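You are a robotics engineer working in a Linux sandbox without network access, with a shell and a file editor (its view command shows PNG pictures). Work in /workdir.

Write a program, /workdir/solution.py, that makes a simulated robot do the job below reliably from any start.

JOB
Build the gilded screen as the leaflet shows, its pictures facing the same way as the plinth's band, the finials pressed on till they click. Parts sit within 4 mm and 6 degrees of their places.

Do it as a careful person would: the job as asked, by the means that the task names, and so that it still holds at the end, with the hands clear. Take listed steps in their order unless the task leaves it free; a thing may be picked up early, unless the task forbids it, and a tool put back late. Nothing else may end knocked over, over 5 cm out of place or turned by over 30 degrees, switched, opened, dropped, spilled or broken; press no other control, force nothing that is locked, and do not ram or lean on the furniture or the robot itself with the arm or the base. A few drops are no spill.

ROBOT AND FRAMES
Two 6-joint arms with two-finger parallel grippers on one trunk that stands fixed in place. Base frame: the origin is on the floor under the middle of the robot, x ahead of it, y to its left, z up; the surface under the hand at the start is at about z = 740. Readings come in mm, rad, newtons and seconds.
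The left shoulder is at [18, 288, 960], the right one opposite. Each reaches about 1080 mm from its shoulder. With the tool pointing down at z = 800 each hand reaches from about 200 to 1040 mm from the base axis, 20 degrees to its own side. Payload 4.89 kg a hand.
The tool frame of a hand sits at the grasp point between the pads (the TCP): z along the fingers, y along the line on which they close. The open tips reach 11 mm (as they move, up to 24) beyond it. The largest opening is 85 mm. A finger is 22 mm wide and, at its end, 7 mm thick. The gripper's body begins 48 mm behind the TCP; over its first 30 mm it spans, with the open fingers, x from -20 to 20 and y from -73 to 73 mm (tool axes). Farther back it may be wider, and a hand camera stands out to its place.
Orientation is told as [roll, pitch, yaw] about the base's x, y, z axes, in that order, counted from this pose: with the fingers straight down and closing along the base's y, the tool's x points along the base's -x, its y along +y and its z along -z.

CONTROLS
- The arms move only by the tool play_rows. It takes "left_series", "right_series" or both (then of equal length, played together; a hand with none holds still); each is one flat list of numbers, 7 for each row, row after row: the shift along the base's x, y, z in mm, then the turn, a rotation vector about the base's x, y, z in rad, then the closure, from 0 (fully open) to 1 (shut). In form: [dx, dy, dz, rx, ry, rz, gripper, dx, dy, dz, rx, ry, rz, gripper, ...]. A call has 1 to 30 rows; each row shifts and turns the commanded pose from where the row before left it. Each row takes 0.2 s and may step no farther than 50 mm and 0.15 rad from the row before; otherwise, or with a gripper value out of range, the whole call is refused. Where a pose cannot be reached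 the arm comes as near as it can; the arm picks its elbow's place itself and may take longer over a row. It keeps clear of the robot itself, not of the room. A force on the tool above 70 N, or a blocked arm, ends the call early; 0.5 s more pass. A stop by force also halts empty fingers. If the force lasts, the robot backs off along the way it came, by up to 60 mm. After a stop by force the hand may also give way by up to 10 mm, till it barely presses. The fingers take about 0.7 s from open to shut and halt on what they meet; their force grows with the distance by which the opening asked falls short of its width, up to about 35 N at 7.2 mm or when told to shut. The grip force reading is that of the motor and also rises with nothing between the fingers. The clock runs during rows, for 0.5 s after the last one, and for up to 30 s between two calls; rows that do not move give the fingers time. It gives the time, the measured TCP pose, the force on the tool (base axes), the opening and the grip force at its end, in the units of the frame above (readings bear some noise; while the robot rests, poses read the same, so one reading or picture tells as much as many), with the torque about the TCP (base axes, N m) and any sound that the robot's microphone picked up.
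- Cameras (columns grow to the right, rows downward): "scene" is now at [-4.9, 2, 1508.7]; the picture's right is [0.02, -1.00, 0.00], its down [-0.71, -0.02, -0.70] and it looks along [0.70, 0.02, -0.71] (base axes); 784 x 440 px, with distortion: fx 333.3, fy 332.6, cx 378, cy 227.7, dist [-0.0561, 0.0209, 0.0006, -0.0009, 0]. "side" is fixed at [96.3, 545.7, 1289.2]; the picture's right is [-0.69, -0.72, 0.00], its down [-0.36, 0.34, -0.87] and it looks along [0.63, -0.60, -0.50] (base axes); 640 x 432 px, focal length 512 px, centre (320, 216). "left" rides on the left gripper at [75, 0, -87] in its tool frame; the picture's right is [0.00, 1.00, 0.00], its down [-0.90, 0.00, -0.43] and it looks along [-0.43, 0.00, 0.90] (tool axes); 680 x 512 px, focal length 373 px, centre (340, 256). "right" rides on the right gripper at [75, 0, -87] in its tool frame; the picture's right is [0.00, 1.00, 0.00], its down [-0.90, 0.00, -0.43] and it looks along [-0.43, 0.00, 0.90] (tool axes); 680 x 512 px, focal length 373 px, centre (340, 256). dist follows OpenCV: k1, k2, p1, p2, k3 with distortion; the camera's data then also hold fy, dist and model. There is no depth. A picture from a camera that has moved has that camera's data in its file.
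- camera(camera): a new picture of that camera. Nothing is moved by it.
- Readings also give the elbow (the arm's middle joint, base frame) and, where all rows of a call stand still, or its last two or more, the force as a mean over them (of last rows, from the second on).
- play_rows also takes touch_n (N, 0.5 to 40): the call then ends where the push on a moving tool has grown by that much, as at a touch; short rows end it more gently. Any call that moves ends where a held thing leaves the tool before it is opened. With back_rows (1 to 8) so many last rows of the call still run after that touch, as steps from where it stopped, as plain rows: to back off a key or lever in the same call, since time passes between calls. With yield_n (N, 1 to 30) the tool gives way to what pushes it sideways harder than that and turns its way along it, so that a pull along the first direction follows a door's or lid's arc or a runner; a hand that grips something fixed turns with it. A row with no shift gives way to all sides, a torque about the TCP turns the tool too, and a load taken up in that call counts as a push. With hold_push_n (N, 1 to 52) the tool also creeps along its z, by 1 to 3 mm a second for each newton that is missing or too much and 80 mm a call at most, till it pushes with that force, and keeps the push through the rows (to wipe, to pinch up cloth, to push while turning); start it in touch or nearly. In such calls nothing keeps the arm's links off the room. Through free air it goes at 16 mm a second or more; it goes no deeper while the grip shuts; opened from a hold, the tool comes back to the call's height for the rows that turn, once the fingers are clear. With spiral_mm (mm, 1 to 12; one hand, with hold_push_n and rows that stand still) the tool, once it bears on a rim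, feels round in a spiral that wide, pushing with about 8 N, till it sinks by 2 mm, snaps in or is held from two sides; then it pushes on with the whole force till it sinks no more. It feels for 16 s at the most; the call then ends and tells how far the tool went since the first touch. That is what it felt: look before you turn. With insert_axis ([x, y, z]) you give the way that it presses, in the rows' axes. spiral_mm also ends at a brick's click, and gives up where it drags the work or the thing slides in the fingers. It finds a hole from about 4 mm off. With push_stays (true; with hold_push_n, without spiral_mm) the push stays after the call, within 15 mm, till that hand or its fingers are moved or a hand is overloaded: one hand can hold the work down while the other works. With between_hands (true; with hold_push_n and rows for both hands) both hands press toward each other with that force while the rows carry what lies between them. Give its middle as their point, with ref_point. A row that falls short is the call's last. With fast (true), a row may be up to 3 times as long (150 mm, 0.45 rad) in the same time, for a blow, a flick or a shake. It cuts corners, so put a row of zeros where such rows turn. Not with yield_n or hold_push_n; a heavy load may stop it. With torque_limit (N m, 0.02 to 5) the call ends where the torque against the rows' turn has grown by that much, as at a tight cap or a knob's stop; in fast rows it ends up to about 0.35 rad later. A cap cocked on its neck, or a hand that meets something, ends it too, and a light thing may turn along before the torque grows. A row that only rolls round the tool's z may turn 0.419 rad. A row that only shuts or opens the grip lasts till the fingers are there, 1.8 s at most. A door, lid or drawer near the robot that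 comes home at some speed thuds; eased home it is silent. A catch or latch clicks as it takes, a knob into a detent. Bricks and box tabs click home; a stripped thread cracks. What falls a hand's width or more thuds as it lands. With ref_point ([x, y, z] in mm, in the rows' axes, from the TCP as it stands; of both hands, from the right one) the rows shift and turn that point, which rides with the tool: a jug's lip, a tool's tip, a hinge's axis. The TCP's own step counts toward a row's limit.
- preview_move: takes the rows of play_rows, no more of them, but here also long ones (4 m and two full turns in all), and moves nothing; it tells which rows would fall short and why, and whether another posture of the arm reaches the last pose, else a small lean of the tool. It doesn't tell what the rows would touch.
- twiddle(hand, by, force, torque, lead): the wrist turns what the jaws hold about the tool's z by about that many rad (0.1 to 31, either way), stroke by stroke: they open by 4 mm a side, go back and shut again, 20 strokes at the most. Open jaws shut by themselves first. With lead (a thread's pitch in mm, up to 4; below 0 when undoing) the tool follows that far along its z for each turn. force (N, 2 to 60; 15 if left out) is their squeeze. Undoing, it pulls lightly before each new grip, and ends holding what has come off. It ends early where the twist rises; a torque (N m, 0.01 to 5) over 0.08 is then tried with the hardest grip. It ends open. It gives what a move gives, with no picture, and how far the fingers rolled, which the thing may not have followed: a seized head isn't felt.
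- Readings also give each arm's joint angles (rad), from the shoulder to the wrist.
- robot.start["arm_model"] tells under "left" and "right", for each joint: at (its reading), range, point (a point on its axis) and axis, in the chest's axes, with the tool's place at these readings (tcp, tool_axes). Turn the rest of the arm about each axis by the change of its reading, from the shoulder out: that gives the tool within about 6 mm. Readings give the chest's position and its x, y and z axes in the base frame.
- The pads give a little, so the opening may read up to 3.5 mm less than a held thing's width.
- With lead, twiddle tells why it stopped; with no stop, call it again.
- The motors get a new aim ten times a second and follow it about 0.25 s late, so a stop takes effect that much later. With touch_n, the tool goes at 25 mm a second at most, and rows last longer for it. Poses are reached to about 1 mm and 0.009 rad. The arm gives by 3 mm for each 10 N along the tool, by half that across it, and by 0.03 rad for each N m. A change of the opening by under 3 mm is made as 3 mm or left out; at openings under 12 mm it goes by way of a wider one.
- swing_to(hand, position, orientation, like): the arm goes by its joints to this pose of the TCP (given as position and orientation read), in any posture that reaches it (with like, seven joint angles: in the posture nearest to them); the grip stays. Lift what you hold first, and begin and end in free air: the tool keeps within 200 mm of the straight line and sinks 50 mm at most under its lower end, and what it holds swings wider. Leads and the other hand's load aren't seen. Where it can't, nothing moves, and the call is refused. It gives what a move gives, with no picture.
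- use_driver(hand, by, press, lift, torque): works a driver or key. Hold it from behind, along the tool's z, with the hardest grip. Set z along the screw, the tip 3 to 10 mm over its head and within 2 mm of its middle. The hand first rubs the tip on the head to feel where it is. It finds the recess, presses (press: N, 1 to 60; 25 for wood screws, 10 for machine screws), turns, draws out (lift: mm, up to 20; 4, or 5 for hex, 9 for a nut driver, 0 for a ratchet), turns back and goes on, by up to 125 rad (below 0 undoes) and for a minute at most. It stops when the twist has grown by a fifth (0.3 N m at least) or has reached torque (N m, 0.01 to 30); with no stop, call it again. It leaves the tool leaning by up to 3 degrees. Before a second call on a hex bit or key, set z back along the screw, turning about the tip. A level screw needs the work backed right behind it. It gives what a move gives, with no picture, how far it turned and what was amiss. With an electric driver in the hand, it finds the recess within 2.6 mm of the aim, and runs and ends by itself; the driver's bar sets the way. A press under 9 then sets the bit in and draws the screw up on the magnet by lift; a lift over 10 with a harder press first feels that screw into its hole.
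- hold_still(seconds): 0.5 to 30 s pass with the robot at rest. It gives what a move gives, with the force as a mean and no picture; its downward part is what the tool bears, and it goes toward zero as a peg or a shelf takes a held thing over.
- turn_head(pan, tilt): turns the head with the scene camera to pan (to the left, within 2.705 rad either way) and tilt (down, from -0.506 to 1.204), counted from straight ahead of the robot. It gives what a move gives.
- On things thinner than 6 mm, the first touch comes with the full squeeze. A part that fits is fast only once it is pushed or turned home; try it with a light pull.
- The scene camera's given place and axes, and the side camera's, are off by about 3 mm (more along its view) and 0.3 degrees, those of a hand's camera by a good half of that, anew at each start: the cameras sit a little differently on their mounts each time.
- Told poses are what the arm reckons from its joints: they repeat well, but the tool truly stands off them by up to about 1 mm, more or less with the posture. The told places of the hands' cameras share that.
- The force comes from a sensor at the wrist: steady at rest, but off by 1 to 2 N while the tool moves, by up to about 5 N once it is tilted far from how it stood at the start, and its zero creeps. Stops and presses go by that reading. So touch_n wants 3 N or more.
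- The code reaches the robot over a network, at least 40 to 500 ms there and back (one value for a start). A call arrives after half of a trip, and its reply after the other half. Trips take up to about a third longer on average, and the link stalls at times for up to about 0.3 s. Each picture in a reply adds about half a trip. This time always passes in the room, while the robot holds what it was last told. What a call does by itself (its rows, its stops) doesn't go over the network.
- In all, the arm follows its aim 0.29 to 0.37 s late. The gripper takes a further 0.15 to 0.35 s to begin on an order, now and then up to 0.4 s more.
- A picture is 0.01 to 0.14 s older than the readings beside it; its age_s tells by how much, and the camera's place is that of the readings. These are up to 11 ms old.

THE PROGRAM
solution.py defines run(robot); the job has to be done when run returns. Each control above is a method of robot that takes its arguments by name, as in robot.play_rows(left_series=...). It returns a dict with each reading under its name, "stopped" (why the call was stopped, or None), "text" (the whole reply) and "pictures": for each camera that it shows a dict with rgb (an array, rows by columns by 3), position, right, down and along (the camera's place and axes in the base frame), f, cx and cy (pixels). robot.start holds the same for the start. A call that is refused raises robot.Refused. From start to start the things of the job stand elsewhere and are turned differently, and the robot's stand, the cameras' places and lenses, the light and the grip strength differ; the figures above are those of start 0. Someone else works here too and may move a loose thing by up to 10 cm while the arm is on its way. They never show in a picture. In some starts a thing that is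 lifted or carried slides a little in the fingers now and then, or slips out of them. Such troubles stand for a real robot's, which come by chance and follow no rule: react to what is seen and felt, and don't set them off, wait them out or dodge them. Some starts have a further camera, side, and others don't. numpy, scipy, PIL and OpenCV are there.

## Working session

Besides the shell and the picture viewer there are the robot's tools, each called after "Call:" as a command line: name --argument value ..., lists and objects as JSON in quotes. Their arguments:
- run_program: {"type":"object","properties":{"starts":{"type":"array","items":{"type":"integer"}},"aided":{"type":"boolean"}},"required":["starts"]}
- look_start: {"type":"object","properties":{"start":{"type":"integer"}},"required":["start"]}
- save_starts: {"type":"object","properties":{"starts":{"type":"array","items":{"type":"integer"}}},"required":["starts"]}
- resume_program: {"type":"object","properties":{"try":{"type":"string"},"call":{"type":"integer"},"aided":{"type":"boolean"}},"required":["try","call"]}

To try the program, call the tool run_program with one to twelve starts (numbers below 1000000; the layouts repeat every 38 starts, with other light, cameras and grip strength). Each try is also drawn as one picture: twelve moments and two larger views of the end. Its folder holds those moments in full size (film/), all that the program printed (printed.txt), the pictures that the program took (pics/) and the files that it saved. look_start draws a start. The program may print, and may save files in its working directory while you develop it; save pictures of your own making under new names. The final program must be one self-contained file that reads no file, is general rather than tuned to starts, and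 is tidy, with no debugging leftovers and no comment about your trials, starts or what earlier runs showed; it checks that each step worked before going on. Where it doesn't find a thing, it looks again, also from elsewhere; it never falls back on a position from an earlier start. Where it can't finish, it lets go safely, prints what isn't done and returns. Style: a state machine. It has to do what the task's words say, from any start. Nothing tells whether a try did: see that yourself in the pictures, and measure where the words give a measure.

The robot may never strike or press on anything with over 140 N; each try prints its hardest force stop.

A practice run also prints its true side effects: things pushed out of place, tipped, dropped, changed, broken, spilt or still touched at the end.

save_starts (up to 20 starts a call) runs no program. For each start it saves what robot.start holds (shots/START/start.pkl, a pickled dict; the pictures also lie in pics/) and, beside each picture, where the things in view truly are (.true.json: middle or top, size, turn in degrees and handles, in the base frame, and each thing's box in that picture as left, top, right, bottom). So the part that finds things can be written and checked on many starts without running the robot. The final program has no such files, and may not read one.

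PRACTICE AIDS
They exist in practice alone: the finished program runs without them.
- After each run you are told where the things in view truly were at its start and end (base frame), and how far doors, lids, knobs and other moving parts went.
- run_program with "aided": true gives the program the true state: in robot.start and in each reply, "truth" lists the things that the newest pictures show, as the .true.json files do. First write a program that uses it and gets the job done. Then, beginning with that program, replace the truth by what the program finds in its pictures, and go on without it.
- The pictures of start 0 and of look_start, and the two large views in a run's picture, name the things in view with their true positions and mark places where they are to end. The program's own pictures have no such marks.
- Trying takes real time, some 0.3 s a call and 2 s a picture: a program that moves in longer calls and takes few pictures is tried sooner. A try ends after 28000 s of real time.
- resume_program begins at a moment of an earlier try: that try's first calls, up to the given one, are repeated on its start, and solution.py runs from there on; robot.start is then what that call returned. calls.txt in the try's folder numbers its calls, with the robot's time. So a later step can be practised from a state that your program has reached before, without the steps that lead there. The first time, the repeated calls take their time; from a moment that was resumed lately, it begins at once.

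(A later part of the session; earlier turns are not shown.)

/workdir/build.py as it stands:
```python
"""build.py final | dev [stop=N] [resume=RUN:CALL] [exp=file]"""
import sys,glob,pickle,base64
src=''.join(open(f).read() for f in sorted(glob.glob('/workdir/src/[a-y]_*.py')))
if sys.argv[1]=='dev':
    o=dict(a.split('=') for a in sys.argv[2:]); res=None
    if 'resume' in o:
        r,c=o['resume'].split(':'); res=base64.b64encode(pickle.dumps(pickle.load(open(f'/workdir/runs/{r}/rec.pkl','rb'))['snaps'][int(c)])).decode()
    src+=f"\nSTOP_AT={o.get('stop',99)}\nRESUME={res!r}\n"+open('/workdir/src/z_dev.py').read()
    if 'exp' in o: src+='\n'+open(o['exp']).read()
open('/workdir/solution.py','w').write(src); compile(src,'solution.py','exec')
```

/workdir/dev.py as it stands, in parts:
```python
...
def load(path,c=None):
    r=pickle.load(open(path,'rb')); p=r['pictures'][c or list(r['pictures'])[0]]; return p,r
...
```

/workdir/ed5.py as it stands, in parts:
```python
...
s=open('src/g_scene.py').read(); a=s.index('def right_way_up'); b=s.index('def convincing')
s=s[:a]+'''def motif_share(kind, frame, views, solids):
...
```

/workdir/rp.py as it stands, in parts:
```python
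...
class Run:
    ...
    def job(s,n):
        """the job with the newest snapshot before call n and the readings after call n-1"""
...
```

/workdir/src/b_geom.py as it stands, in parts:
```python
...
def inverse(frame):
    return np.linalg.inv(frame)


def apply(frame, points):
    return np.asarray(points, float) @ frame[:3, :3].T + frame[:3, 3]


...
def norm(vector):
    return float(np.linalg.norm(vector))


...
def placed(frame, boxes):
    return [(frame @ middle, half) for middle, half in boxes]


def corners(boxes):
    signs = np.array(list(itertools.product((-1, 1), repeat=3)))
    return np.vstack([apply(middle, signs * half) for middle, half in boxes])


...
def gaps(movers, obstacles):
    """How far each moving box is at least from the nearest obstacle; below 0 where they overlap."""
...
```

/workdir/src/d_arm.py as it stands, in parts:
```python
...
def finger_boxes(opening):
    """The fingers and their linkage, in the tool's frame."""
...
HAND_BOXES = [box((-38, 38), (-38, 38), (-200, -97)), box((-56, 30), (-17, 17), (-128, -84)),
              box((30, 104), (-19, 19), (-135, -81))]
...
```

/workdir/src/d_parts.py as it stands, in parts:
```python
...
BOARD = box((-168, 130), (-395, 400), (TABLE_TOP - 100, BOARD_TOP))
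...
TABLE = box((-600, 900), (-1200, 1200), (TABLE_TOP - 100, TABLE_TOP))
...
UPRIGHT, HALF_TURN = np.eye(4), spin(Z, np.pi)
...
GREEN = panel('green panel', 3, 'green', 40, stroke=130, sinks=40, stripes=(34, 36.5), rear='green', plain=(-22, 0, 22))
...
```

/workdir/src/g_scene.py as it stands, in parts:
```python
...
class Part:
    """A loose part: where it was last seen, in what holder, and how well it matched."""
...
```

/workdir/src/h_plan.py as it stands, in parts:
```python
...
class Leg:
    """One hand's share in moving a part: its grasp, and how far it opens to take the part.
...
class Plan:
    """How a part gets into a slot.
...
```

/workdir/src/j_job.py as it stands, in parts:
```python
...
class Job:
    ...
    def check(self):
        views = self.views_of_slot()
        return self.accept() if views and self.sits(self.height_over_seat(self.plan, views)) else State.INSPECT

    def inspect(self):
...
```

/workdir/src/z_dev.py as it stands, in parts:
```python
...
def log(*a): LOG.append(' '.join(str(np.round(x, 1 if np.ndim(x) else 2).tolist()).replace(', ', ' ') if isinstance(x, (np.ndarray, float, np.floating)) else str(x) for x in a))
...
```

```bash
cd /workdir && grep -v "  paint\|camera {" runs/029_start197/log.txt | awk '/plan finial/{c++} c>=4' | head -120 | cut -c1-200
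```

```text
  plan finial 41.0 cost 3.59 sink 0 from [-131.3 46.8 -22.1] [('right', 20.8, 42.8, [-17.0, 0.0, 20.5], [1.0, -0.0, 0.0])]
APPROACH call 606 t 1602.0 real 2968
   #607 r 17 rows [171.0 551.0 -277.0]  -> [610.0 -40.7 824.2] F [-0.7 2.3 1.0] w 84.8  
  follow finial True q 0.7 [-1.9 -1.0 -1.8 -0.7 -0.0 0.1]
   #609 r 2 rows [0.0 0.0 0.0]  -> [610.3 -41.0 824.2] F [-1.0 2.3 1.2] w 43.2  
   #610 r 10 rows [-26.0 43.0 -9.0]  -> [584.6 1.7 815.6] F [-1.0 -0.6 1.5] w 43.2  
  follow finial True q 0.68 [0.7 1.1 -0.0 -0.0 -0.0 0.0]
GRASP call 611 t 1621.5 real 3000
   #612 r 2 rows [0.0 1.0 -1.0]  -> [585.0 2.5 814.5] F [-0.7 -0.4 1.1] w 43.2  
   #613 r 13 rows [3.0 0.0 -35.0] {'touch_n': 5} -> [586.7 2.9 779.5] F [-1.2 -0.6 1.1] w 43.2  
   #614 r 2 rows [0.0 0.0 0.0]  -> [586.8 2.8 779.6] F [-1.2 -0.6 1.1] w 20.4  
   #615 r 7 rows [0.0 0.0 40.0]  -> [587.4 2.5 819.9] F [-1.0 -0.5 0.3] w 20.4  
CARRY call 615 t 1632.7 real 3011
   #616 r 14 rows [71.0 -6.0 176.0]  -> [658.8 -3.9 995.2] F [-1.2 1.1 2.1] w 20.4  
   #617 r 3 rows [40.0 1.0 0.0]  -> [698.6 -2.7 995.5] F [-1.7 1.6 3.1] w 20.4  
   #618 l 18 rows [288.0 -593.0 -43.0]  -> [726.5 -4.6 1057.9] F [0.0 0.2 0.1] w 85.2  
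ALIGN call 618 t 1644.3 real 3028
  lock False [0.0 0.0 0.0]
  measure 2 q 0.57 off [2.1 0.6 46.9 -5.8 -0.4] moved [3.6 0.4 3.2 0.2 -5.7 -0.0] anchor [0.2 -0.1] jig [716.9 -43.8 783.2 -0.0] 1s
   #621 r 2 rows [0.0 -1.0 -1.0]  -> [698.7 -3.5 994.2] F [-1.3 1.6 2.2] w 20.4  
   #622 r 8 rows [0.0 0.0 -27.0] {'touch_n': 8} -> [698.5 -3.5 966.9] F [-1.0 1.5 2.8] w 20.4  
  lock False [0.0 0.0 0.0]
  measure 2 q 0.57 off [0.4 -0.4 16.5 1.5 -0.1] moved [-1.0 -0.2 -0.5 -0.0 1.2 -0.1] anchor [-0.3 -0.2] jig [715.9 -43.8 783.2 -0.2] 1s
   #625 r 2 rows [-1.0 0.0 -1.0] {'touch_n': 8} -> [697.6 -3.5 965.8] F [-1.0 1.5 3.2] w 20.4  
PROBE call 625 t 1654.3 real 3047
   #626 r 12 rows [0.0 0.0 -10.0] {'touch_n': 5} -> [697.6 -3.6 956.0] F [-0.9 1.6 2.7] w 20.4  
INSERT call 626 t 1657.7 real 3053
   #627 r 13 rows [0.0 0.0 -11.0] {'touch_n': 5} -> [697.3 -3.6 952.5] F [-1.3 1.1 3.9] w 20.4 stopped in row 9 (right hand): touch 
SNAP call 627 t 1660.3 real 3063
   #628 r 16 rows [0.0 0.0 -14.0] {'touch_n': 20} -> [697.5 -3.1 949.8] F [-1.6 1.5 4.6] w 20.8 stopped in row 14 (right hand): touch {'heard': 'snap'}
RELEASE call 628 t 1664.0 real 3078
   #629 r 2 rows [0.0 0.0 0.0]  -> [697.5 -3.2 950.0] F [-0.9 2.0 3.0] w 30.4  
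   #630 r 17 rows [-69.8 0.2 10.6] {'touch_n': 8} -> [627.5 -3.6 960.9] F [-0.9 1.3 2.5] w 30.4  
CHECK call 630 t 1670.1 real 3086
  lock False [0.0 0.0 0.0]
  measure 2 q 0.59 off [0.0 0.1 1.4 0.2 0.3] moved [2.2 -0.4 1.8 -0.3 0.1 0.3] anchor [-0.2 -0.1] jig [718.4 -44.2 783.2 0.1] 1s
CHOOSE call 632 t 1670.1 real 3089
  plan finial 123.0 cost 5.22 sink 0 from [-192.8 134.1 -30.2] [('left', 20.8, 29.8, [-17.0, 0.0, 15.5], [1.0, -0.0, 0.0])]
APPROACH call 632 t 1670.1 real 3098
   #633 r 19 rows [-188.0 -586.0 139.0]  -> [440.2 -590.0 1099.5] F [-0.6 0.1 1.6] w 30.4  
   #634 l 14 rows [-251.0 95.0 -242.0]  -> [475.3 91.0 816.4] F [1.0 0.3 -1.0] w 85.2  
  follow finial True q 0.76 [-0.1 0.9 -2.0 -0.7 0.6 -0.5]
   #636 l 2 rows [0.0 0.0 0.0]  -> [475.4 90.9 816.5] F [0.8 0.5 -0.6] w 30.0  
   #637 l 13 rows [35.0 25.0 -21.0]  -> [510.4 116.0 795.3] F [-0.9 -1.1 0.4] w 30.0  
  follow finial True q 0.67 [0.5 -1.3 0.6 1.1 -1.0 0.8]
GRASP call 638 t 1694.5 real 3124
   #639 l 2 rows [3.0 1.0 0.0]  -> [512.9 117.2 795.1] F [-1.2 -1.1 0.0] w 30.0  
   #640 l 13 rows [9.0 -18.0 -29.0] {'touch_n': 5} -> [520.8 103.5 773.7] F [-1.2 -1.1 0.0] w 30.0 stopped in row 11 (left hand): touch 
  TROUBLE the fingers met something beside the finial
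  PRINT While trying to take the part and lift it: the fingers met something beside the finial.
RECOVER call 640 t 1700.1 real 3130
   #641 l 2 rows [0.0 0.0 0.0]  -> [520.8 103.6 773.8] F [-1.2 -1.0 0.2] w 30.0  
   #642 l 17 rows [-17.3 36.0 59.5] {'touch_n': 8} -> [504.2 139.6 832.9] F [-0.6 -1.1 0.7] w 30.0  
CHOOSE call 642 t 1705.8 real 3141
  plan finial 123.0 cost 5.71 sink 0 from [-191.7 133.1 -29.6] [('right', 20.8, 29.8, [-17.0, 0.0, 15.5], [1.0, -0.0, 0.0])]
APPROACH call 642 t 1705.8 real 3154
   #643 l 20 rows [-64.0 450.0 267.0]  -> [439.2 590.2 1100.7] F [0.5 -0.3 -0.9] w 30.0  
   #644 r 2 rows [0.0 0.0 0.0]  -> [440.5 -590.1 1099.4] F [-0.6 -0.4 1.4] w 85.2  
   #645 r 11 rows [40.0 365.0 -99.0]  -> [480.2 -225.2 999.9] F [-1.6 0.3 1.3] w 85.2  
   #646 r 11 rows [-1.0 328.0 -183.0]  -> [478.6 103.2 817.3] F [-0.9 0.5 2.5] w 85.2  
  follow finial True q 0.76 [-0.9 4.0 1.1 -0.6 0.6 -0.4]
   #648 r 2 rows [0.0 0.0 0.0]  -> [478.7 103.0 817.4] F [-0.9 0.5 2.5] w 42.8  
   #649 r 13 rows [29.0 13.0 -23.0]  -> [508.2 115.8 794.6] F [-1.6 -1.4 1.6] w 42.8  
  follow finial True q 0.7 [0.7 -1.3 0.3 0.6 -0.6 0.4]
GRASP call 650 t 1734.1 real 3184
   #651 r 2 rows [2.0 1.0 0.0]  -> [509.9 116.7 794.7] F [-2.2 -2.2 1.9] w 34.8  
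   #652 r 13 rows [9.0 -18.0 -29.0] {'touch_n': 5} -> [518.3 101.2 769.4] F [-2.9 -2.1 2.4] w 34.8 stopped in row 13 (right hand): touch 
  TROUBLE the fingers met something beside the finial
  PRINT While trying to take the part and lift it: the fingers met something beside the finial.
RECOVER call 652 t 1740.4 real 3193
   #653 r 2 rows [0.0 0.0 0.0]  -> [518.4 101.2 769.4] F [-2.9 -2.6 1.9] w 34.8  
   #654 r 17 rows [-17.4 35.9 59.5] {'touch_n': 8} -> [501.6 137.8 829.0] F [-1.1 -1.7 1.1] w 34.8  
CHOOSE call 654 t 1746.2 real 3205
  plan finial 123.0 cost 10.39 sink 0 from [-194.7 133.1 -30.2] [('left', 20.8, 25.8, [-17.8, 0.0, 13.0], [1.0, -0.0, 0.0])]
APPROACH call 654 t 1746.2 real 3206
   #655 r 22 rows [-62.0 -728.0 271.0]  -> [438.0 -590.9 1099.9] F [-0.8 -0.2 1.2] w 34.8  
   #656 l 2 rows [0.0 0.0 0.0]  -> [439.4 590.0 1100.7] F [-0.1 0.0 -0.6] w 85.2  
   #657 l 10 rows [41.0 -259.0 -101.0]  -> [480.5 330.8 999.4] F [-0.3 1.1 -0.7] w 85.2  
   #658 l 9 rows [-7.0 -241.0 -183.0]  -> [473.5 90.0 816.7] F [0.8 0.9 0.1] w 85.2  
  follow finial True q 0.76 [-0.4 -1.1 -1.9 -0.8 0.7 -0.6]
   #660 l 2 rows [0.0 0.0 0.0]  -> [473.4 90.4 816.8] F [0.6 0.8 0.0] w 25.6  
   #661 l 13 rows [38.0 24.0 -19.0]  -> [511.7 114.4 797.7] F [-1.1 -1.1 1.0] w 25.6  
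  follow finial True q 0.7 [0.4 -1.4 0.7 0.6 -0.6 0.4]
GRASP call 662 t 1768.9 real 3232
   #663 l 2 rows [2.0 1.0 0.0]  -> [513.8 115.4 797.7] F [-1.1 -0.9 0.5] w 25.6  
   #664 l 13 rows [8.0 -18.0 -29.0] {'touch_n': 5} -> [521.2 98.8 771.1] F [-1.8 -1.3 1.0] w 25.2 stopped in row 13 (left hand): touch 
  TROUBLE the fingers met something beside the finial
  PRINT While trying to take the part and lift it: the fingers met something beside the finial.
RECOVER call 664 t 1775.1 real 3238
   #665 l 2 rows [0.0 0.0 0.0]  -> [521.3 99.0 771.4] F [-1.4 -1.1 1.1] w 25.2  
   #666 l 17 rows [-17.3 36.3 59.3] {'touch_n': 8} -> [505.0 135.4 831.3] F [-0.9 -1.0 0.0] w 25.6  
CHOOSE call 666 t 1780.9 real 3248
  plan finial 123.0 cost 7.24 sink 0 from [-192.0 133.2 -29.5] [('right', 20.8, 29.8, [-17.0, 0.0, 20.0], [0.97, -0.0, -0.26])]
APPROACH call 666 t 1780.9 real 3260
   #667 l 20 rows [-65.0 455.0 269.0]  -> [440.4 589.7 1101.3] F [0.2 0.4 -0.6] w 25.6  
   #668 r 2 rows [0.0 0.0 0.0]  -> [438.4 -590.5 1099.8] F [-1.4 -0.6 0.9] w 85.2  
   #669 r 11 rows [42.0 365.0 -100.0]  -> [480.2 -225.2 999.4] F [-0.8 -0.5 1.5] w 85.2  
   #670 r 11 rows [-2.0 328.0 -182.0]  -> [478.2 102.6 817.5] F [-1.4 0.9 2.5] w 85.2  
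  follow finial True q 0.75 [-0.7 3.4 0.9 -0.8 0.5 -0.5]
   #672 r 2 rows [0.0 0.0 0.0]  -> [478.4 102.3 817.6] F [-1.5 1.0 2.5] w 34.4  
   #673 r 15 rows [25.0 23.0 -31.0]  -> [503.6 123.9 786.6] F [-1.4 -2.1 2.3] w 34.4  
  follow finial True q 0.61 [0.5 -1.3 0.4 -0.3 -0.4 -0.2]
GRASP call 674 t 1810.5 real 3293
   #675 r 2 rows [1.0 2.0 -1.0]  -> [504.3 126.1 785.7] F [-1.4 -2.3 1.9] w 34.4  
   #676 r 13 rows [12.0 -24.0 -22.0] {'touch_n': 5} -> [514.8 105.9 768.1] F [-1.1 -2.6 3.3] w 34.4 stopped in row 13 (right hand): touch 
  TROUBLE the fingers met something beside the finial
  PRINT While trying to take the part and lift it: the fingers met something beside the finial.
RECOVER call 676 t 1816.5 real 3300
   #677 r 2 rows [0.0 0.0 0.0]  -> [514.6 106.4 768.1] F [-1.3 -1.9 2.3] w 34.4  
   #678 r 17 rows [-24.2 47.9 46.9] {'touch_n': 8} -> [491.2 154.0 815.1] F [-1.1 -2.6 1.4] w 34.4  
CHOOSE call 678 t 1822.2 real 3309
  plan finial 123.0 cost 11.67 sink 0 from [-194.6 133.2 -30.1] [('right', 20.8, 25.8, [-17.8, 0.0, 13.0], [1.0, -0.0, 0.0])]
APPROACH call 678 t 1822.2 real 3310
   #679 r 2 rows [0.0 0.0 0.0]  -> [491.3 154.0 815.1] F [-1.0 -2.7 1.3] w 85.2  
   #680 r 15 rows [-18.0 -64.0 1.0]  -> [472.9 89.8 816.4] F [-1.2 1.5 1.2] w 85.2  
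  follow finial True q 0.75 [-0.6 2.2 -1.1 0.8 0.2 0.6]
   #682 r 2 rows [0.0 0.0 0.0]  -> [472.9 89.8 816.4] F [-0.8 1.7 0.9] w 26.0  
   #683 r 12 rows [36.0 24.0 -19.0]  -> [509.0 113.3 797.7] F [-1.3 -2.1 1.1] w 26.0  
  follow finial True q 0.69 [0.7 -2.1 1.2 -0.6 0.1 -0.4]
GRASP call 684 t 1837.1 real 3329
```

```bash
cd /workdir && cat src/d_arm.py; ls runs/029_start199; head -5 runs/029_start199/calls.txt; cat x5.py
```

```text
# ------------------------------------------------------------------ the robot's build

WIDEST = 85.0
CAMERA = np.array([75.0, 0.0, -87.0])


def finger_tip(opening):
    """How far the finger tips reach beyond the TCP."""
    return np.sqrt(57.15 ** 2 - (opening / 2 - 6) ** 2) - 33


def finger_boxes(opening):
    """The fingers and their linkage, in the tool's frame."""
    pad, tip, outer = opening / 2, finger_tip(opening), 63 + opening / 8
    boxes = [box((-20, 20), (-outer, outer), (-90, -48))]
    for side in (-1, 1):
        boxes += [box((-11, 11), side * np.array([pad, pad + 7.5]), (tip - 38, tip)),
                  box((-8, 8), side * np.array([pad + 7, pad + 14]), (tip - 38, tip - 6)),
                  box((-17, 17), side * np.array([pad, pad + 32]), (tip - 55, tip - 36)),
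                  box((-20, 20), side * np.array([pad, (pad + 36 + outer) / 2]), (-60, tip - 54))]
    return boxes


HAND_BOXES = [box((-38, 38), (-38, 38), (-200, -97)), box((-56, 30), (-17, 17), (-128, -84)),
              box((30, 104), (-19, 19), (-135, -81))]


def gripper_boxes(tool, opening):
    return placed(tool, finger_boxes(opening) + HAND_BOXES)


def pad_marks(opening):
    """The lines on the finger pads by which a hand's camera is calibrated."""
    pad, tip = opening / 2 + 0.4, finger_tip(opening)
    marks = []
    for side in (-1, 1):
        marks += [line((x, side * (pad + y), tip - 35.5), (x, side * (pad + y), tip - 5), 1.5)
                  for x, y in ((-10.9, 0), (11, 1.3), (11, 6.6))]
        marks += [line((-6, side * pad, tip), (6, side * pad, tip), 1.5),
                  line((-9, side * pad, tip - 37.5), (9, side * pad, tip - 37.5), 2),
                  line((11, side * (pad + 1.8), tip - 37.5), (11, side * (pad + 6.1), tip - 37.5), 0.7)]
    return Shape(marks=marks)


def link(start, end, across, radius):
    """A box round one link of an arm."""
    frame = facing((start + end) / 2, unit(end - start), across)
    return frame, np.array([radius, radius, norm(end - start) / 2 + radius])


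class Arm:
    """Where the links of one arm stand for a pose of its tool, with the elbow up."""

    UPPER, FORE, WRIST, HAND, OFFSET = 425.0, 392.0, 100.0, 242.0, 134.0
    BEND = 4.74

    def __init__(self, base):
        self.base = base
        self.offset = -np.sign(base[1]) * self.OFFSET

    def wrist(self, position, along):
        """The wrist's centre, the axis of the elbow, and the tool's x when it is not twisted."""
        centre = position - self.HAND * along
        x, y, _ = centre - self.base
        across = heading(np.arctan2(y, x) - np.arcsin(self.offset / max(np.hypot(x, y), 150)) + QUARTER)
        return centre, across, unit(cross(across, along))

    def twist(self, tool):
        _, _, zero = self.wrist(tool[:3, 3], tool[:3, 2])
        return np.arctan2(-zero @ tool[:3, 1], zero @ tool[:3, 0])

    def forearm(self, centre, across, zero):
        """The two ends of the forearm: at the elbow and at the wrist."""
        end = centre + self.WRIST * zero - self.offset * across
        reach, ahead = norm(end - self.base), unit(end - self.base)
        foot = min((self.UPPER ** 2 - self.FORE ** 2 + reach ** 2) / (2 * reach), self.UPPER)
        return self.base + foot * ahead + np.sqrt(self.UPPER ** 2 - foot ** 2) * cross(ahead, across), end

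    def spare(self, tool):
        """About how many mm the pose lies inside what the arm reaches in this posture."""
        centre, across, zero = self.wrist(tool[:3, 3], tool[:3, 2])
        elbow, end = self.forearm(centre, across, zero)
        reach, ahead = norm(end - self.base), cross(across, Z)
        bend = (QUARTER + np.arctan2(elbow[2] - end[2], (end - elbow) @ ahead)
                + np.arctan2(-zero[2], -zero @ ahead))
        return min(self.UPPER + self.FORE - 6 - reach, reach - 260, centre[0] - 240, 500 * (self.BEND - bend),
                   300 * (2.98 - abs(self.twist(tool))), 600 * (0.85 - abs(across @ tool[:3, 2])),
                   300 * (0.3 - tool[2, 2]))

    def boxes(self, tool):
        centre, across, zero = self.wrist(tool[:3, 3], tool[:3, 2])
        elbow, end = self.forearm(centre, across, zero)
        knuckle, aside = centre + self.WRIST * zero, self.offset * across
        return [link(centre, centre + 30 * tool[:3, 2], zero, 44), link(centre, knuckle, across, 44),
                link(knuckle, end, zero, 44), link(elbow, end, across, 48),
                link(self.base + aside, elbow + aside, across, 62)]

    def path(self, start, goal, step, turn=0.13):
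        """Poses on a straight line, turning the way that keeps the wrist within its range."""
        swing = unit(np.cross(start[:3, 2], goal[:3, 2])) * angle_between(start[:3, 2], goal[:3, 2])
        first, last = self.twist(start), self.twist(goal)
        count = 1 + int(norm(goal[:3, 3] - start[:3, 3]) / step)
        while True:
            poses = [start]
            for share in np.arange(1, count + 1) / count:
                position = start[:3, 3] + share * (goal[:3, 3] - start[:3, 3])
                along = pose(turn=share * swing)[:3, :3] @ start[:3, 2]
                zero = self.wrist(position, along)[2]
                poses.append(facing(position, along, cross(along, zero))
                             @ spin(Z, first + share * (last - first)))
            most = max(norm(turn_between(a, b)) for a, b in zip(poses, poses[1:]))
            if most <= turn or count > 150:
                return poses[1:]
            count = int(count * most / turn) + 1
calls.txt
film.png
log.txt
printed.txt
rec.pkl
solution.py
1 0.1 s camera
2 3.3 s play_rows
3 3.3 s camera
4 7.2 s play_rows
5 8.4 s turn_head
def before(job):
    rng = np.random.default_rng(int(abs(sum(job.link.readings['left_position'])) * 10))
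    drops = set(rng.choice([1, 3, 5, 8, 10, 11, 12, 13, 15, 18], 2, replace=False).tolist()); biased = set(); now = {}
    log('DROPS', sorted(drops))
    probe, carry = job.probe, job.carry
    def probe2():
        slot = job.plan.slot
        if slot not in biased and rng.random() < 0.4:
            bias = np.array([rng.choice([-3, -2, 2, 3]), rng.choice([-1, 0, 0, 1]), 0.]); log('  BIAS', slot.kind.name, bias)
            job.hand.move(shifted(job.hand.tool, bias), step=1); job.seat = shifted(job.seat, bias)
        biased.add(slot)
        return probe()
    def carry2():
        n = len(job.scene.built())
        if n in drops:
            drops.discard(n); hand = job.hand; slot = job.plan.slot; job.seat = job.scene.jig @ slot.seat
            goal = shifted(job.tool_at(slot.kind.stroke + HOVER), -slot.kind.peek * job.seat[:3, 0])
            chain = Router(hand, goal, job.scene.obstacles() + hand.other.body()).plain(0.1)
            if chain:
                way = [p for a, b in zip([hand.tool] + chain, chain) for p in hand.arm.path(a, b, 25)]
                ok = [i for i, p in enumerate(way) if distance_to(apply(inverse(job.scene.jig) @ p @ hand.grip, [slot.kind.centre]) * (1, 1, 0), PLINTH.hull)[0] > 25]
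                if ok:
                    hand.play(way[:rng.choice(ok) + 1]); log('  DROP', slot.kind.name, apply(inverse(job.scene.jig) @ hand.tool @ hand.grip, slot.kind.centre))
                    part, hand.part = hand.part, None
                    hand.open_to(hand.opening + 12); hand.play([hand.tool] * 2); hand.part = part; hand.open_to(0)
        return carry()
    job.probe, job.carry = probe2, carry2
```

```bash
cd /workdir && cat > t94.py <<'E'
from rp import *
r=Run('029_start197')
for n in (640,652,664,676):
    j=r.job(n+1); s=j.scene
    side='left' if n in(640,664) else 'right'
    h=j.hands[side=='right']; T=inverse(s.jig)@h.tool
    fb=placed(T,finger_boxes(h.opening))
    print(n,'tool',T[:3,3].round(1),T[:3,2].round(2),'open',h.opening)
    for name,o in(('board',BOARD),('table',TABLE)):
        print('  ',name,np.round([gaps([b],[o])[0] for b in fb],1),np.round([gaps([b],[o])[0] for b in placed(T,HAND_BOXES)],1))
    for i in (1,5):
        c=corners([fb[i]]); print('   low',c[np.argsort(c[:,2])[:2]].round(1).tolist())
E
OMP_NUM_THREADS=1 python t94.py; ls shots | head -50 | tr '\n' ' '; python - <<'E'
import json,glob
f=glob.glob('/workdir/shots/7/pics/*scene*.true.json')+glob.glob('/workdir/shots/7/*.true.json')
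print(f)
if f:
    d=json.load(open(f[0])); 
    for t in (d if isinstance(d,list) else d.get('things',d)): print(str(t)[:200])
E
```

```text
640 tool [-197.4  148.    -9.5] [ 0.25 -0.51 -0.82] open 30.0
   board [48.4  3.5  2.4 21.2 34.2 33.3 42.2 45.2 55.2] [ 78.6  62.4 104.1]
   table [60.4  7.  13.6 33.1 46.2  6.9 13.5 33.  46.1] [ 90.4  69.5 116.1]
   low [[-182.0, 150.5, -35.0], [-175.2, 153.8, -35.0]]
   low [[-215.8, 134.4, -35.1], [-209.0, 137.6, -35.1]]
652 tool [-199.9  145.7  -13.8] [ 0.25 -0.51 -0.82] open 34.8
   board [44.1  1.8  0.7 17.2 30.3 38.  46.8 47.9 56.8] [74.6 59.6 99.8]
   table [56.1  3.   9.7 29.2 42.3  3.   9.6 29.1 42.1] [ 86.1  65.2 111.8]
   low [[-182.4, 149.5, -39.0], [-175.7, 152.8, -38.9]]
   low [[-220.5, 131.2, -39.0], [-213.8, 134.5, -39.0]]
664 tool [-197.   143.3  -12.1] [ 0.24 -0.52 -0.82] open 25.2
   board [45.5  3.5  2.3 18.  31.  30.7 39.6 41.6 51.3] [ 75.6  59.4 101.4]
   table [57.5  4.  10.7 30.  43.   4.1 10.8 30.2 43.2] [ 87.4  66.5 113.4]
   low [[-176.9, 147.7, -38.0], [-183.7, 144.5, -37.9]]
   low [[-206.5, 133.6, -37.9], [-213.3, 130.4, -37.8]]
676 tool [-203.4  150.4  -15.1] [ 0.35 -0.68 -0.64] open 34.4
   board [30.2  5.1  3.  10.1 19.3 39.6 48.8 51.3 58.9] [53.6 48.1 91.3]
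   table [42.2  3.6  9.8 22.1 31.3  3.7  9.9 22.2 31.4] [ 59.9  37.8 101.8]
   low [[-176.6, 152.1, -38.4], [-183.3, 148.7, -38.4]]
   low [[-214.0, 133.1, -38.3], [-220.7, 129.7, -38.3]]
0 1 10 11 12 13 14 15 16 17 18 19 2 20 21 22 23 24 25 26 27 28 29 3 30 31 32 33 34 35 36 37 4 5 6 7 8 9 ['/workdir/shots/7/pics/000_scene.true.json']
{'name': 'grooved post', 'centre': [794.0, 315.0, 848.0], 'size': [22.0, 22.0, 180.0], 'yaw': -90.0, 'tilt': 0, 'foot_top_z': [758.0, 938.0], 'box': [283, 171, 299, 212]}
{'name': 'grooved post', 'centre': [794.0, 260.0, 848.0], 'size': [22.0, 22.0, 180.0], 'yaw': -90.0, 'tilt': 0, 'foot_top_z': [758.0, 938.0], 'box': [301, 172, 315, 213]}
{'name': 'grooved post', 'centre': [794.0, 205.0, 848.0], 'size': [22.0, 22.0, 180.0], 'yaw': -90.0, 'tilt': 0, 'foot_top_z': [758.0, 938.0], 'box': [319, 175, 331, 213]}
{'name': 'grooved post', 'centre': [794.0, 150.0, 848.0], 'size': [22.0, 22.0, 180.0], 'yaw': -90.0, 'tilt': 0, 'foot_top_z': [758.0, 938.0], 'box': [336, 172, 347, 213]}
{'name': 'short green panel', 'centre': [754.0, -390.0, 776.0], 'size': [68.0, 8.0, 40.0], 'yaw': -90.0, 'tilt': 0, 'foot_top_z': [756.0, 796.0], 'box': [493, 218, 517, 227]}
{'name': 'gilded rail', 'centre': [702.0, 176.0, 760.0], 'size': [68.0, 18.0, 16.0], 'yaw': 76.0, 'tilt': 0, 'foot_top_z': [752.0, 768.0], 'box': [322, 229, 343, 239]}
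{'name': 'short green panel', 'centre': [699.0, -290.0, 776.0], 'size': [68.0, 8.0, 40.0], 'yaw': -90.0, 'tilt': 0, 'foot_top_z': [756.0, 796.0], 'box': [466, 229, 490, 238]}
{'name': 'gilded rail', 'centre': [616.0, 178.0, 760.0], 'size': [68.0, 18.0, 16.0], 'yaw': -1.0, 'tilt': 0, 'foot_top_z': [752.0, 768.0], 'box': [323, 244, 333, 264]}
{'name': 'short green panel', 'centre': [699.0, -390.0, 776.0], 'size': [68.0, 8.0, 40.0], 'yaw': -90.0, 'tilt': 0, 'foot_top_z': [756.0, 796.0], 'box': [496, 230, 521, 239]}
{'name': 'gilded rail', 'centre': [878.0, 324.0, 748.0], 'size': [68.0, 18.0, 16.0], 'yaw': 115.0, 'tilt': 0, 'foot_top_z': [740.0, 756.0], 'box': [297, 197, 305, 204]}
{'name': 'lily panel', 'centre': [809.0, -390.0, 792.0], 'size': [68.0, 8.0, 73.0], 'yaw': -90.0, 'tilt': 0, 'foot_top_z': [756.0, 829.0], 'box': [489, 200, 515, 216]}
{'name': 'olive panel', 'centre': [754.0, -290.0, 792.0], 'size': [68.0, 8.0, 73.0], 'yaw': -90.0, 'tilt': 0, 'foot_top_z': [756.0, 829.0], 'box': [463, 210, 489, 226]}
{'name': 'star panel', 'centre': [809.0, -290.0, 792.0], 'size': [68.0, 8.0, 73.0], 'yaw': -90.0, 'tilt': 0, 'foot_top_z': [756.0, 829.0], 'box': [460, 199, 485, 214]}
{'name': 'top beam', 'centre': [572.0, -136.0, 761.0], 'size': [290.0, 28.0, 18.0], 'yaw': 102.0, 'tilt': 0, 'foot_top_z': [752.0, 770.0], 'box': [382, 256, 480, 281]}
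{'name': 'sun crest', 'centre': [639.0, -390.0, 789.0], 'size': [50.0, 8.0, 66.0], 'yaw': -90.0, 'tilt': 0, 'foot_top_z': [756.0, 822.0], 'box': [506, 239, 524, 253]}
{'name': 'acorn finial', 'centre': [578.0, 377.0, 750.0], 'size': [21.0, 21.0, 35.0], 'yaw': 69.0, 'tilt': 85, 'foot_top_z': [735.0, 766.0], 'box': [258, 258, 267, 268]}
```

```bash
cd /workdir && cp -r src src_v11 && cat > x6.py <<'E'
def experiment(job):
    s = job.scene; slot = [x for x in s.steps[1] if x.seat[1, 3] > 50][0]
    for h in job.hands: h.asked = h.opening
    job.plan = Plan(0, Part(GREEN, s.jig @ slot.seat), slot, [Leg(job.hands[0], GREEN.grasps[0], 30)], UPRIGHT, 34)
    s.parts = [p for p in s.parts if not (p.kind is GREEN and norm(apply(inverse(s.jig), p.centre)[:2] - (-14.7, -344.6)) < 10)]
    slot.filled = True; job.seat = s.jig @ slot.seat
    log(job.check()); log(job.inspect())
E
python build.py dev stop=4 resume=029_start199:166 exp=x6.py
```

```text
(no output)
```

Call:
resume_program --try "029_start199" --call 188

```text
start 199: the program ran to its end; ended at 459 s after 12 calls; force stops 0; side effects: none; picture: runs/030_start199/film.png
truly, at the start (base frame, mm): grooved post middle [644.0, 465.0, 848.0], turned -90.0 degrees; grooved post middle [644.0, 410.0, 848.0], turned -90.0 degrees; grooved post middle [644.0, 355.0, 848.0], turned -90.0 degrees; grooved post middle [644.0, 300.0, 848.0], turned -90.0 degrees; short green panel middle [604.0, -240.0, 776.0], turned -90.0 degrees; gilded rail middle [681.0, 381.0, 760.0], turned 82.0 degrees; short green panel middle [549.0, -140.0, 776.0], turned -90.0 degrees; gilded rail middle [499.0, 332.0, 760.0], turned 22.0 degrees; short green panel middle [549.0, -240.0, 776.0], turned -90.0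 degrees; gilded rail middle [503.0, 401.0, 760.0], turned -107.0 degrees; lily panel middle [659.0, -240.0, 792.0], turned -90.0 degrees; olive panel middle [604.0, -140.0, 792.0], turned -90.0 degrees; star panel middle [659.0, -140.0, 792.0], turned -90.0 degrees; top beam middle [429.0, 131.0, 761.0], turned 97.0 degrees; sun crest middle [489.0, -240.0, 789.0], turned -90.0 degrees; acorn finial middle [403.0, 535.0, 750.0], turned 112.0 degrees
truly, at the end (base frame, mm): grooved post middle [564.0, 228.0, 852.0], turned -90.0 degrees; grooved post middle [564.0, 146.0, 852.0], turned -90.0 degrees; grooved post middle [564.0, -18.0, 852.0], turned -89.0 degrees; grooved post middle [564.0, 64.0, 852.0], turned 90.0 degrees; short green panel middle [604.0, -240.0, 776.0], turned -90.0 degrees; gilded rail middle [681.0, 381.0, 760.0], turned 82.0 degrees; short green panel middle [549.0, -140.0, 776.0], turned -90.0 degrees; gilded rail middle [499.0, 332.0, 760.0], turned 22.0 degrees; short green panel middle [559.0, 187.0, 920.0], turned -90.0 degrees; gilded rail middle [503.0, 401.0, 760.0], turned -107.0 degrees; lily panel middle [659.0, -240.0, 792.0], turned -90.0 degrees; olive panel middle [604.0, -140.0, 792.0], turned -90.0 degrees; star panel middle [659.0, -140.0, 792.0], turned -90.0 degrees; top beam middle [429.0, 131.0, 761.0], turned 97.0 degrees; sun crest middle [489.0, -240.0, 789.0], turned -90.0 degrees; acorn finial middle [403.0, 535.0, 750.0], turned 112.0 degrees
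built 4 calls 12 t 459 real 34 cpu 9 MB 195
```

```bash
cd /workdir && cat runs/030_start199/log.txt | cut -c1-200; ls runs/030_start199/pics; cat mont.py
```

```text
CHOOSE call 0 t 0 real 0
CHECK call 0 t 0 real 0
   #1 camera {'camera': 'left'}
   #2 camera {'camera': 'right'}
  measure 2 q 0.38 off [-0.4 0.1 30.7 0.4 -0.3 0.1] moved [-0.4 -0.4 30.8 0.5 -0.3 0.2] anchor [0.6 0.0] jig [562.1 103.0 782.0 0.1] 1s
  paint 0.0
State.INSPECT
INSPECT call 2 t 0 real 3
   #3 l 14 rows [-123.0 406.0 26.0]  -> [439.6 590.0 1100.5] F [0.6 -1.0 0.2] w 16.8  
   #4 r 12 rows [-6.0 -360.0 174.0]  -> [480.7 -248.2 1120.2] F [-0.7 -1.7 0.1] w 85.2  
   #5 r 10 rows [-41.0 -342.0 -20.0]  -> [439.6 -589.6 1100.3] F [0.3 0.5 -0.1] w 85.2  
   #6 l 2 rows [0.0 0.0 0.0]  -> [439.8 589.8 1100.5] F [0.3 -0.2 0.2] w 84.7  
   #7 l 15 rows [56.0 -485.0 -196.0]  -> [495.9 105.3 904.4] F [0.2 -0.2 3.2] w 85.2  
   #8 camera {'camera': 'left'}
   #9 l 15 rows [-56.0 485.0 196.0]  -> [439.6 590.0 1100.8] F [0.0 -0.5 -0.1] w 85.2  
   #10 r 23 rows [45.0 820.0 -183.0]  -> [483.6 230.7 917.5] F [0.0 -1.6 -0.1] w 85.2  
   #11 camera {'camera': 'right'}
   #12 r 23 rows [-44.0 -821.0 182.0]  -> [439.2 -590.0 1099.9] F [0.6 0.6 -0.1] w 85.2  
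  measure 2 q 0.4 off [-1.0 0.4 6.5 0.2 0.7 -0.1] moved [1.9 2.0 6.7 0.2 0.7 -0.2] anchor [0.6 -0.3] jig [564.1 104.9 782.0 0.1] 1s
  paint 0.0
  PRINT Looking for the green panel again.
State.SEARCH
224_left.json
224_left.png
225_right.json
225_right.png
231_left.json
231_left.png
235_right.json
235_right.png
import sys,cv2,numpy as np
def mont(files,out,cols=2,scale=1.0,rot=True):
    ims=[]
    for f in files:
        im=cv2.imread(f) if isinstance(f,str) else f
        if rot: im=im[::-1,::-1].copy()
        im=cv2.resize(im,None,fx=scale,fy=scale,interpolation=cv2.INTER_CUBIC if scale>1 else cv2.INTER_AREA)
        if isinstance(f,str): cv2.putText(im,f.split('/')[-1][:-4],(5,18),0,0.6,(0,255,255),2)
        ims.append(im)
    h=max(i.shape[0] for i in ims); w=max(i.shape[1] for i in ims)
    ims=[cv2.copyMakeBorder(i,0,h-i.shape[0],0,w-i.shape[1],cv2.BORDER_CONSTANT) for i in ims]
    while len(ims)%cols: ims.append(ims[0]*0)
    cv2.imwrite(out,np.vstack([np.hstack(ims[j:j+cols]) for j in range(0,len(ims),cols)]))
if __name__=='__main__':
    mont(sys.argv[5:],sys.argv[1],int(sys.argv[2]),float(sys.argv[3]),int(sys.argv[4]))
```

```bash
cd /workdir && python mont.py v/a.png 2 0.9 0 runs/030_start199/pics/*.png
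```

```text
(no output)
```

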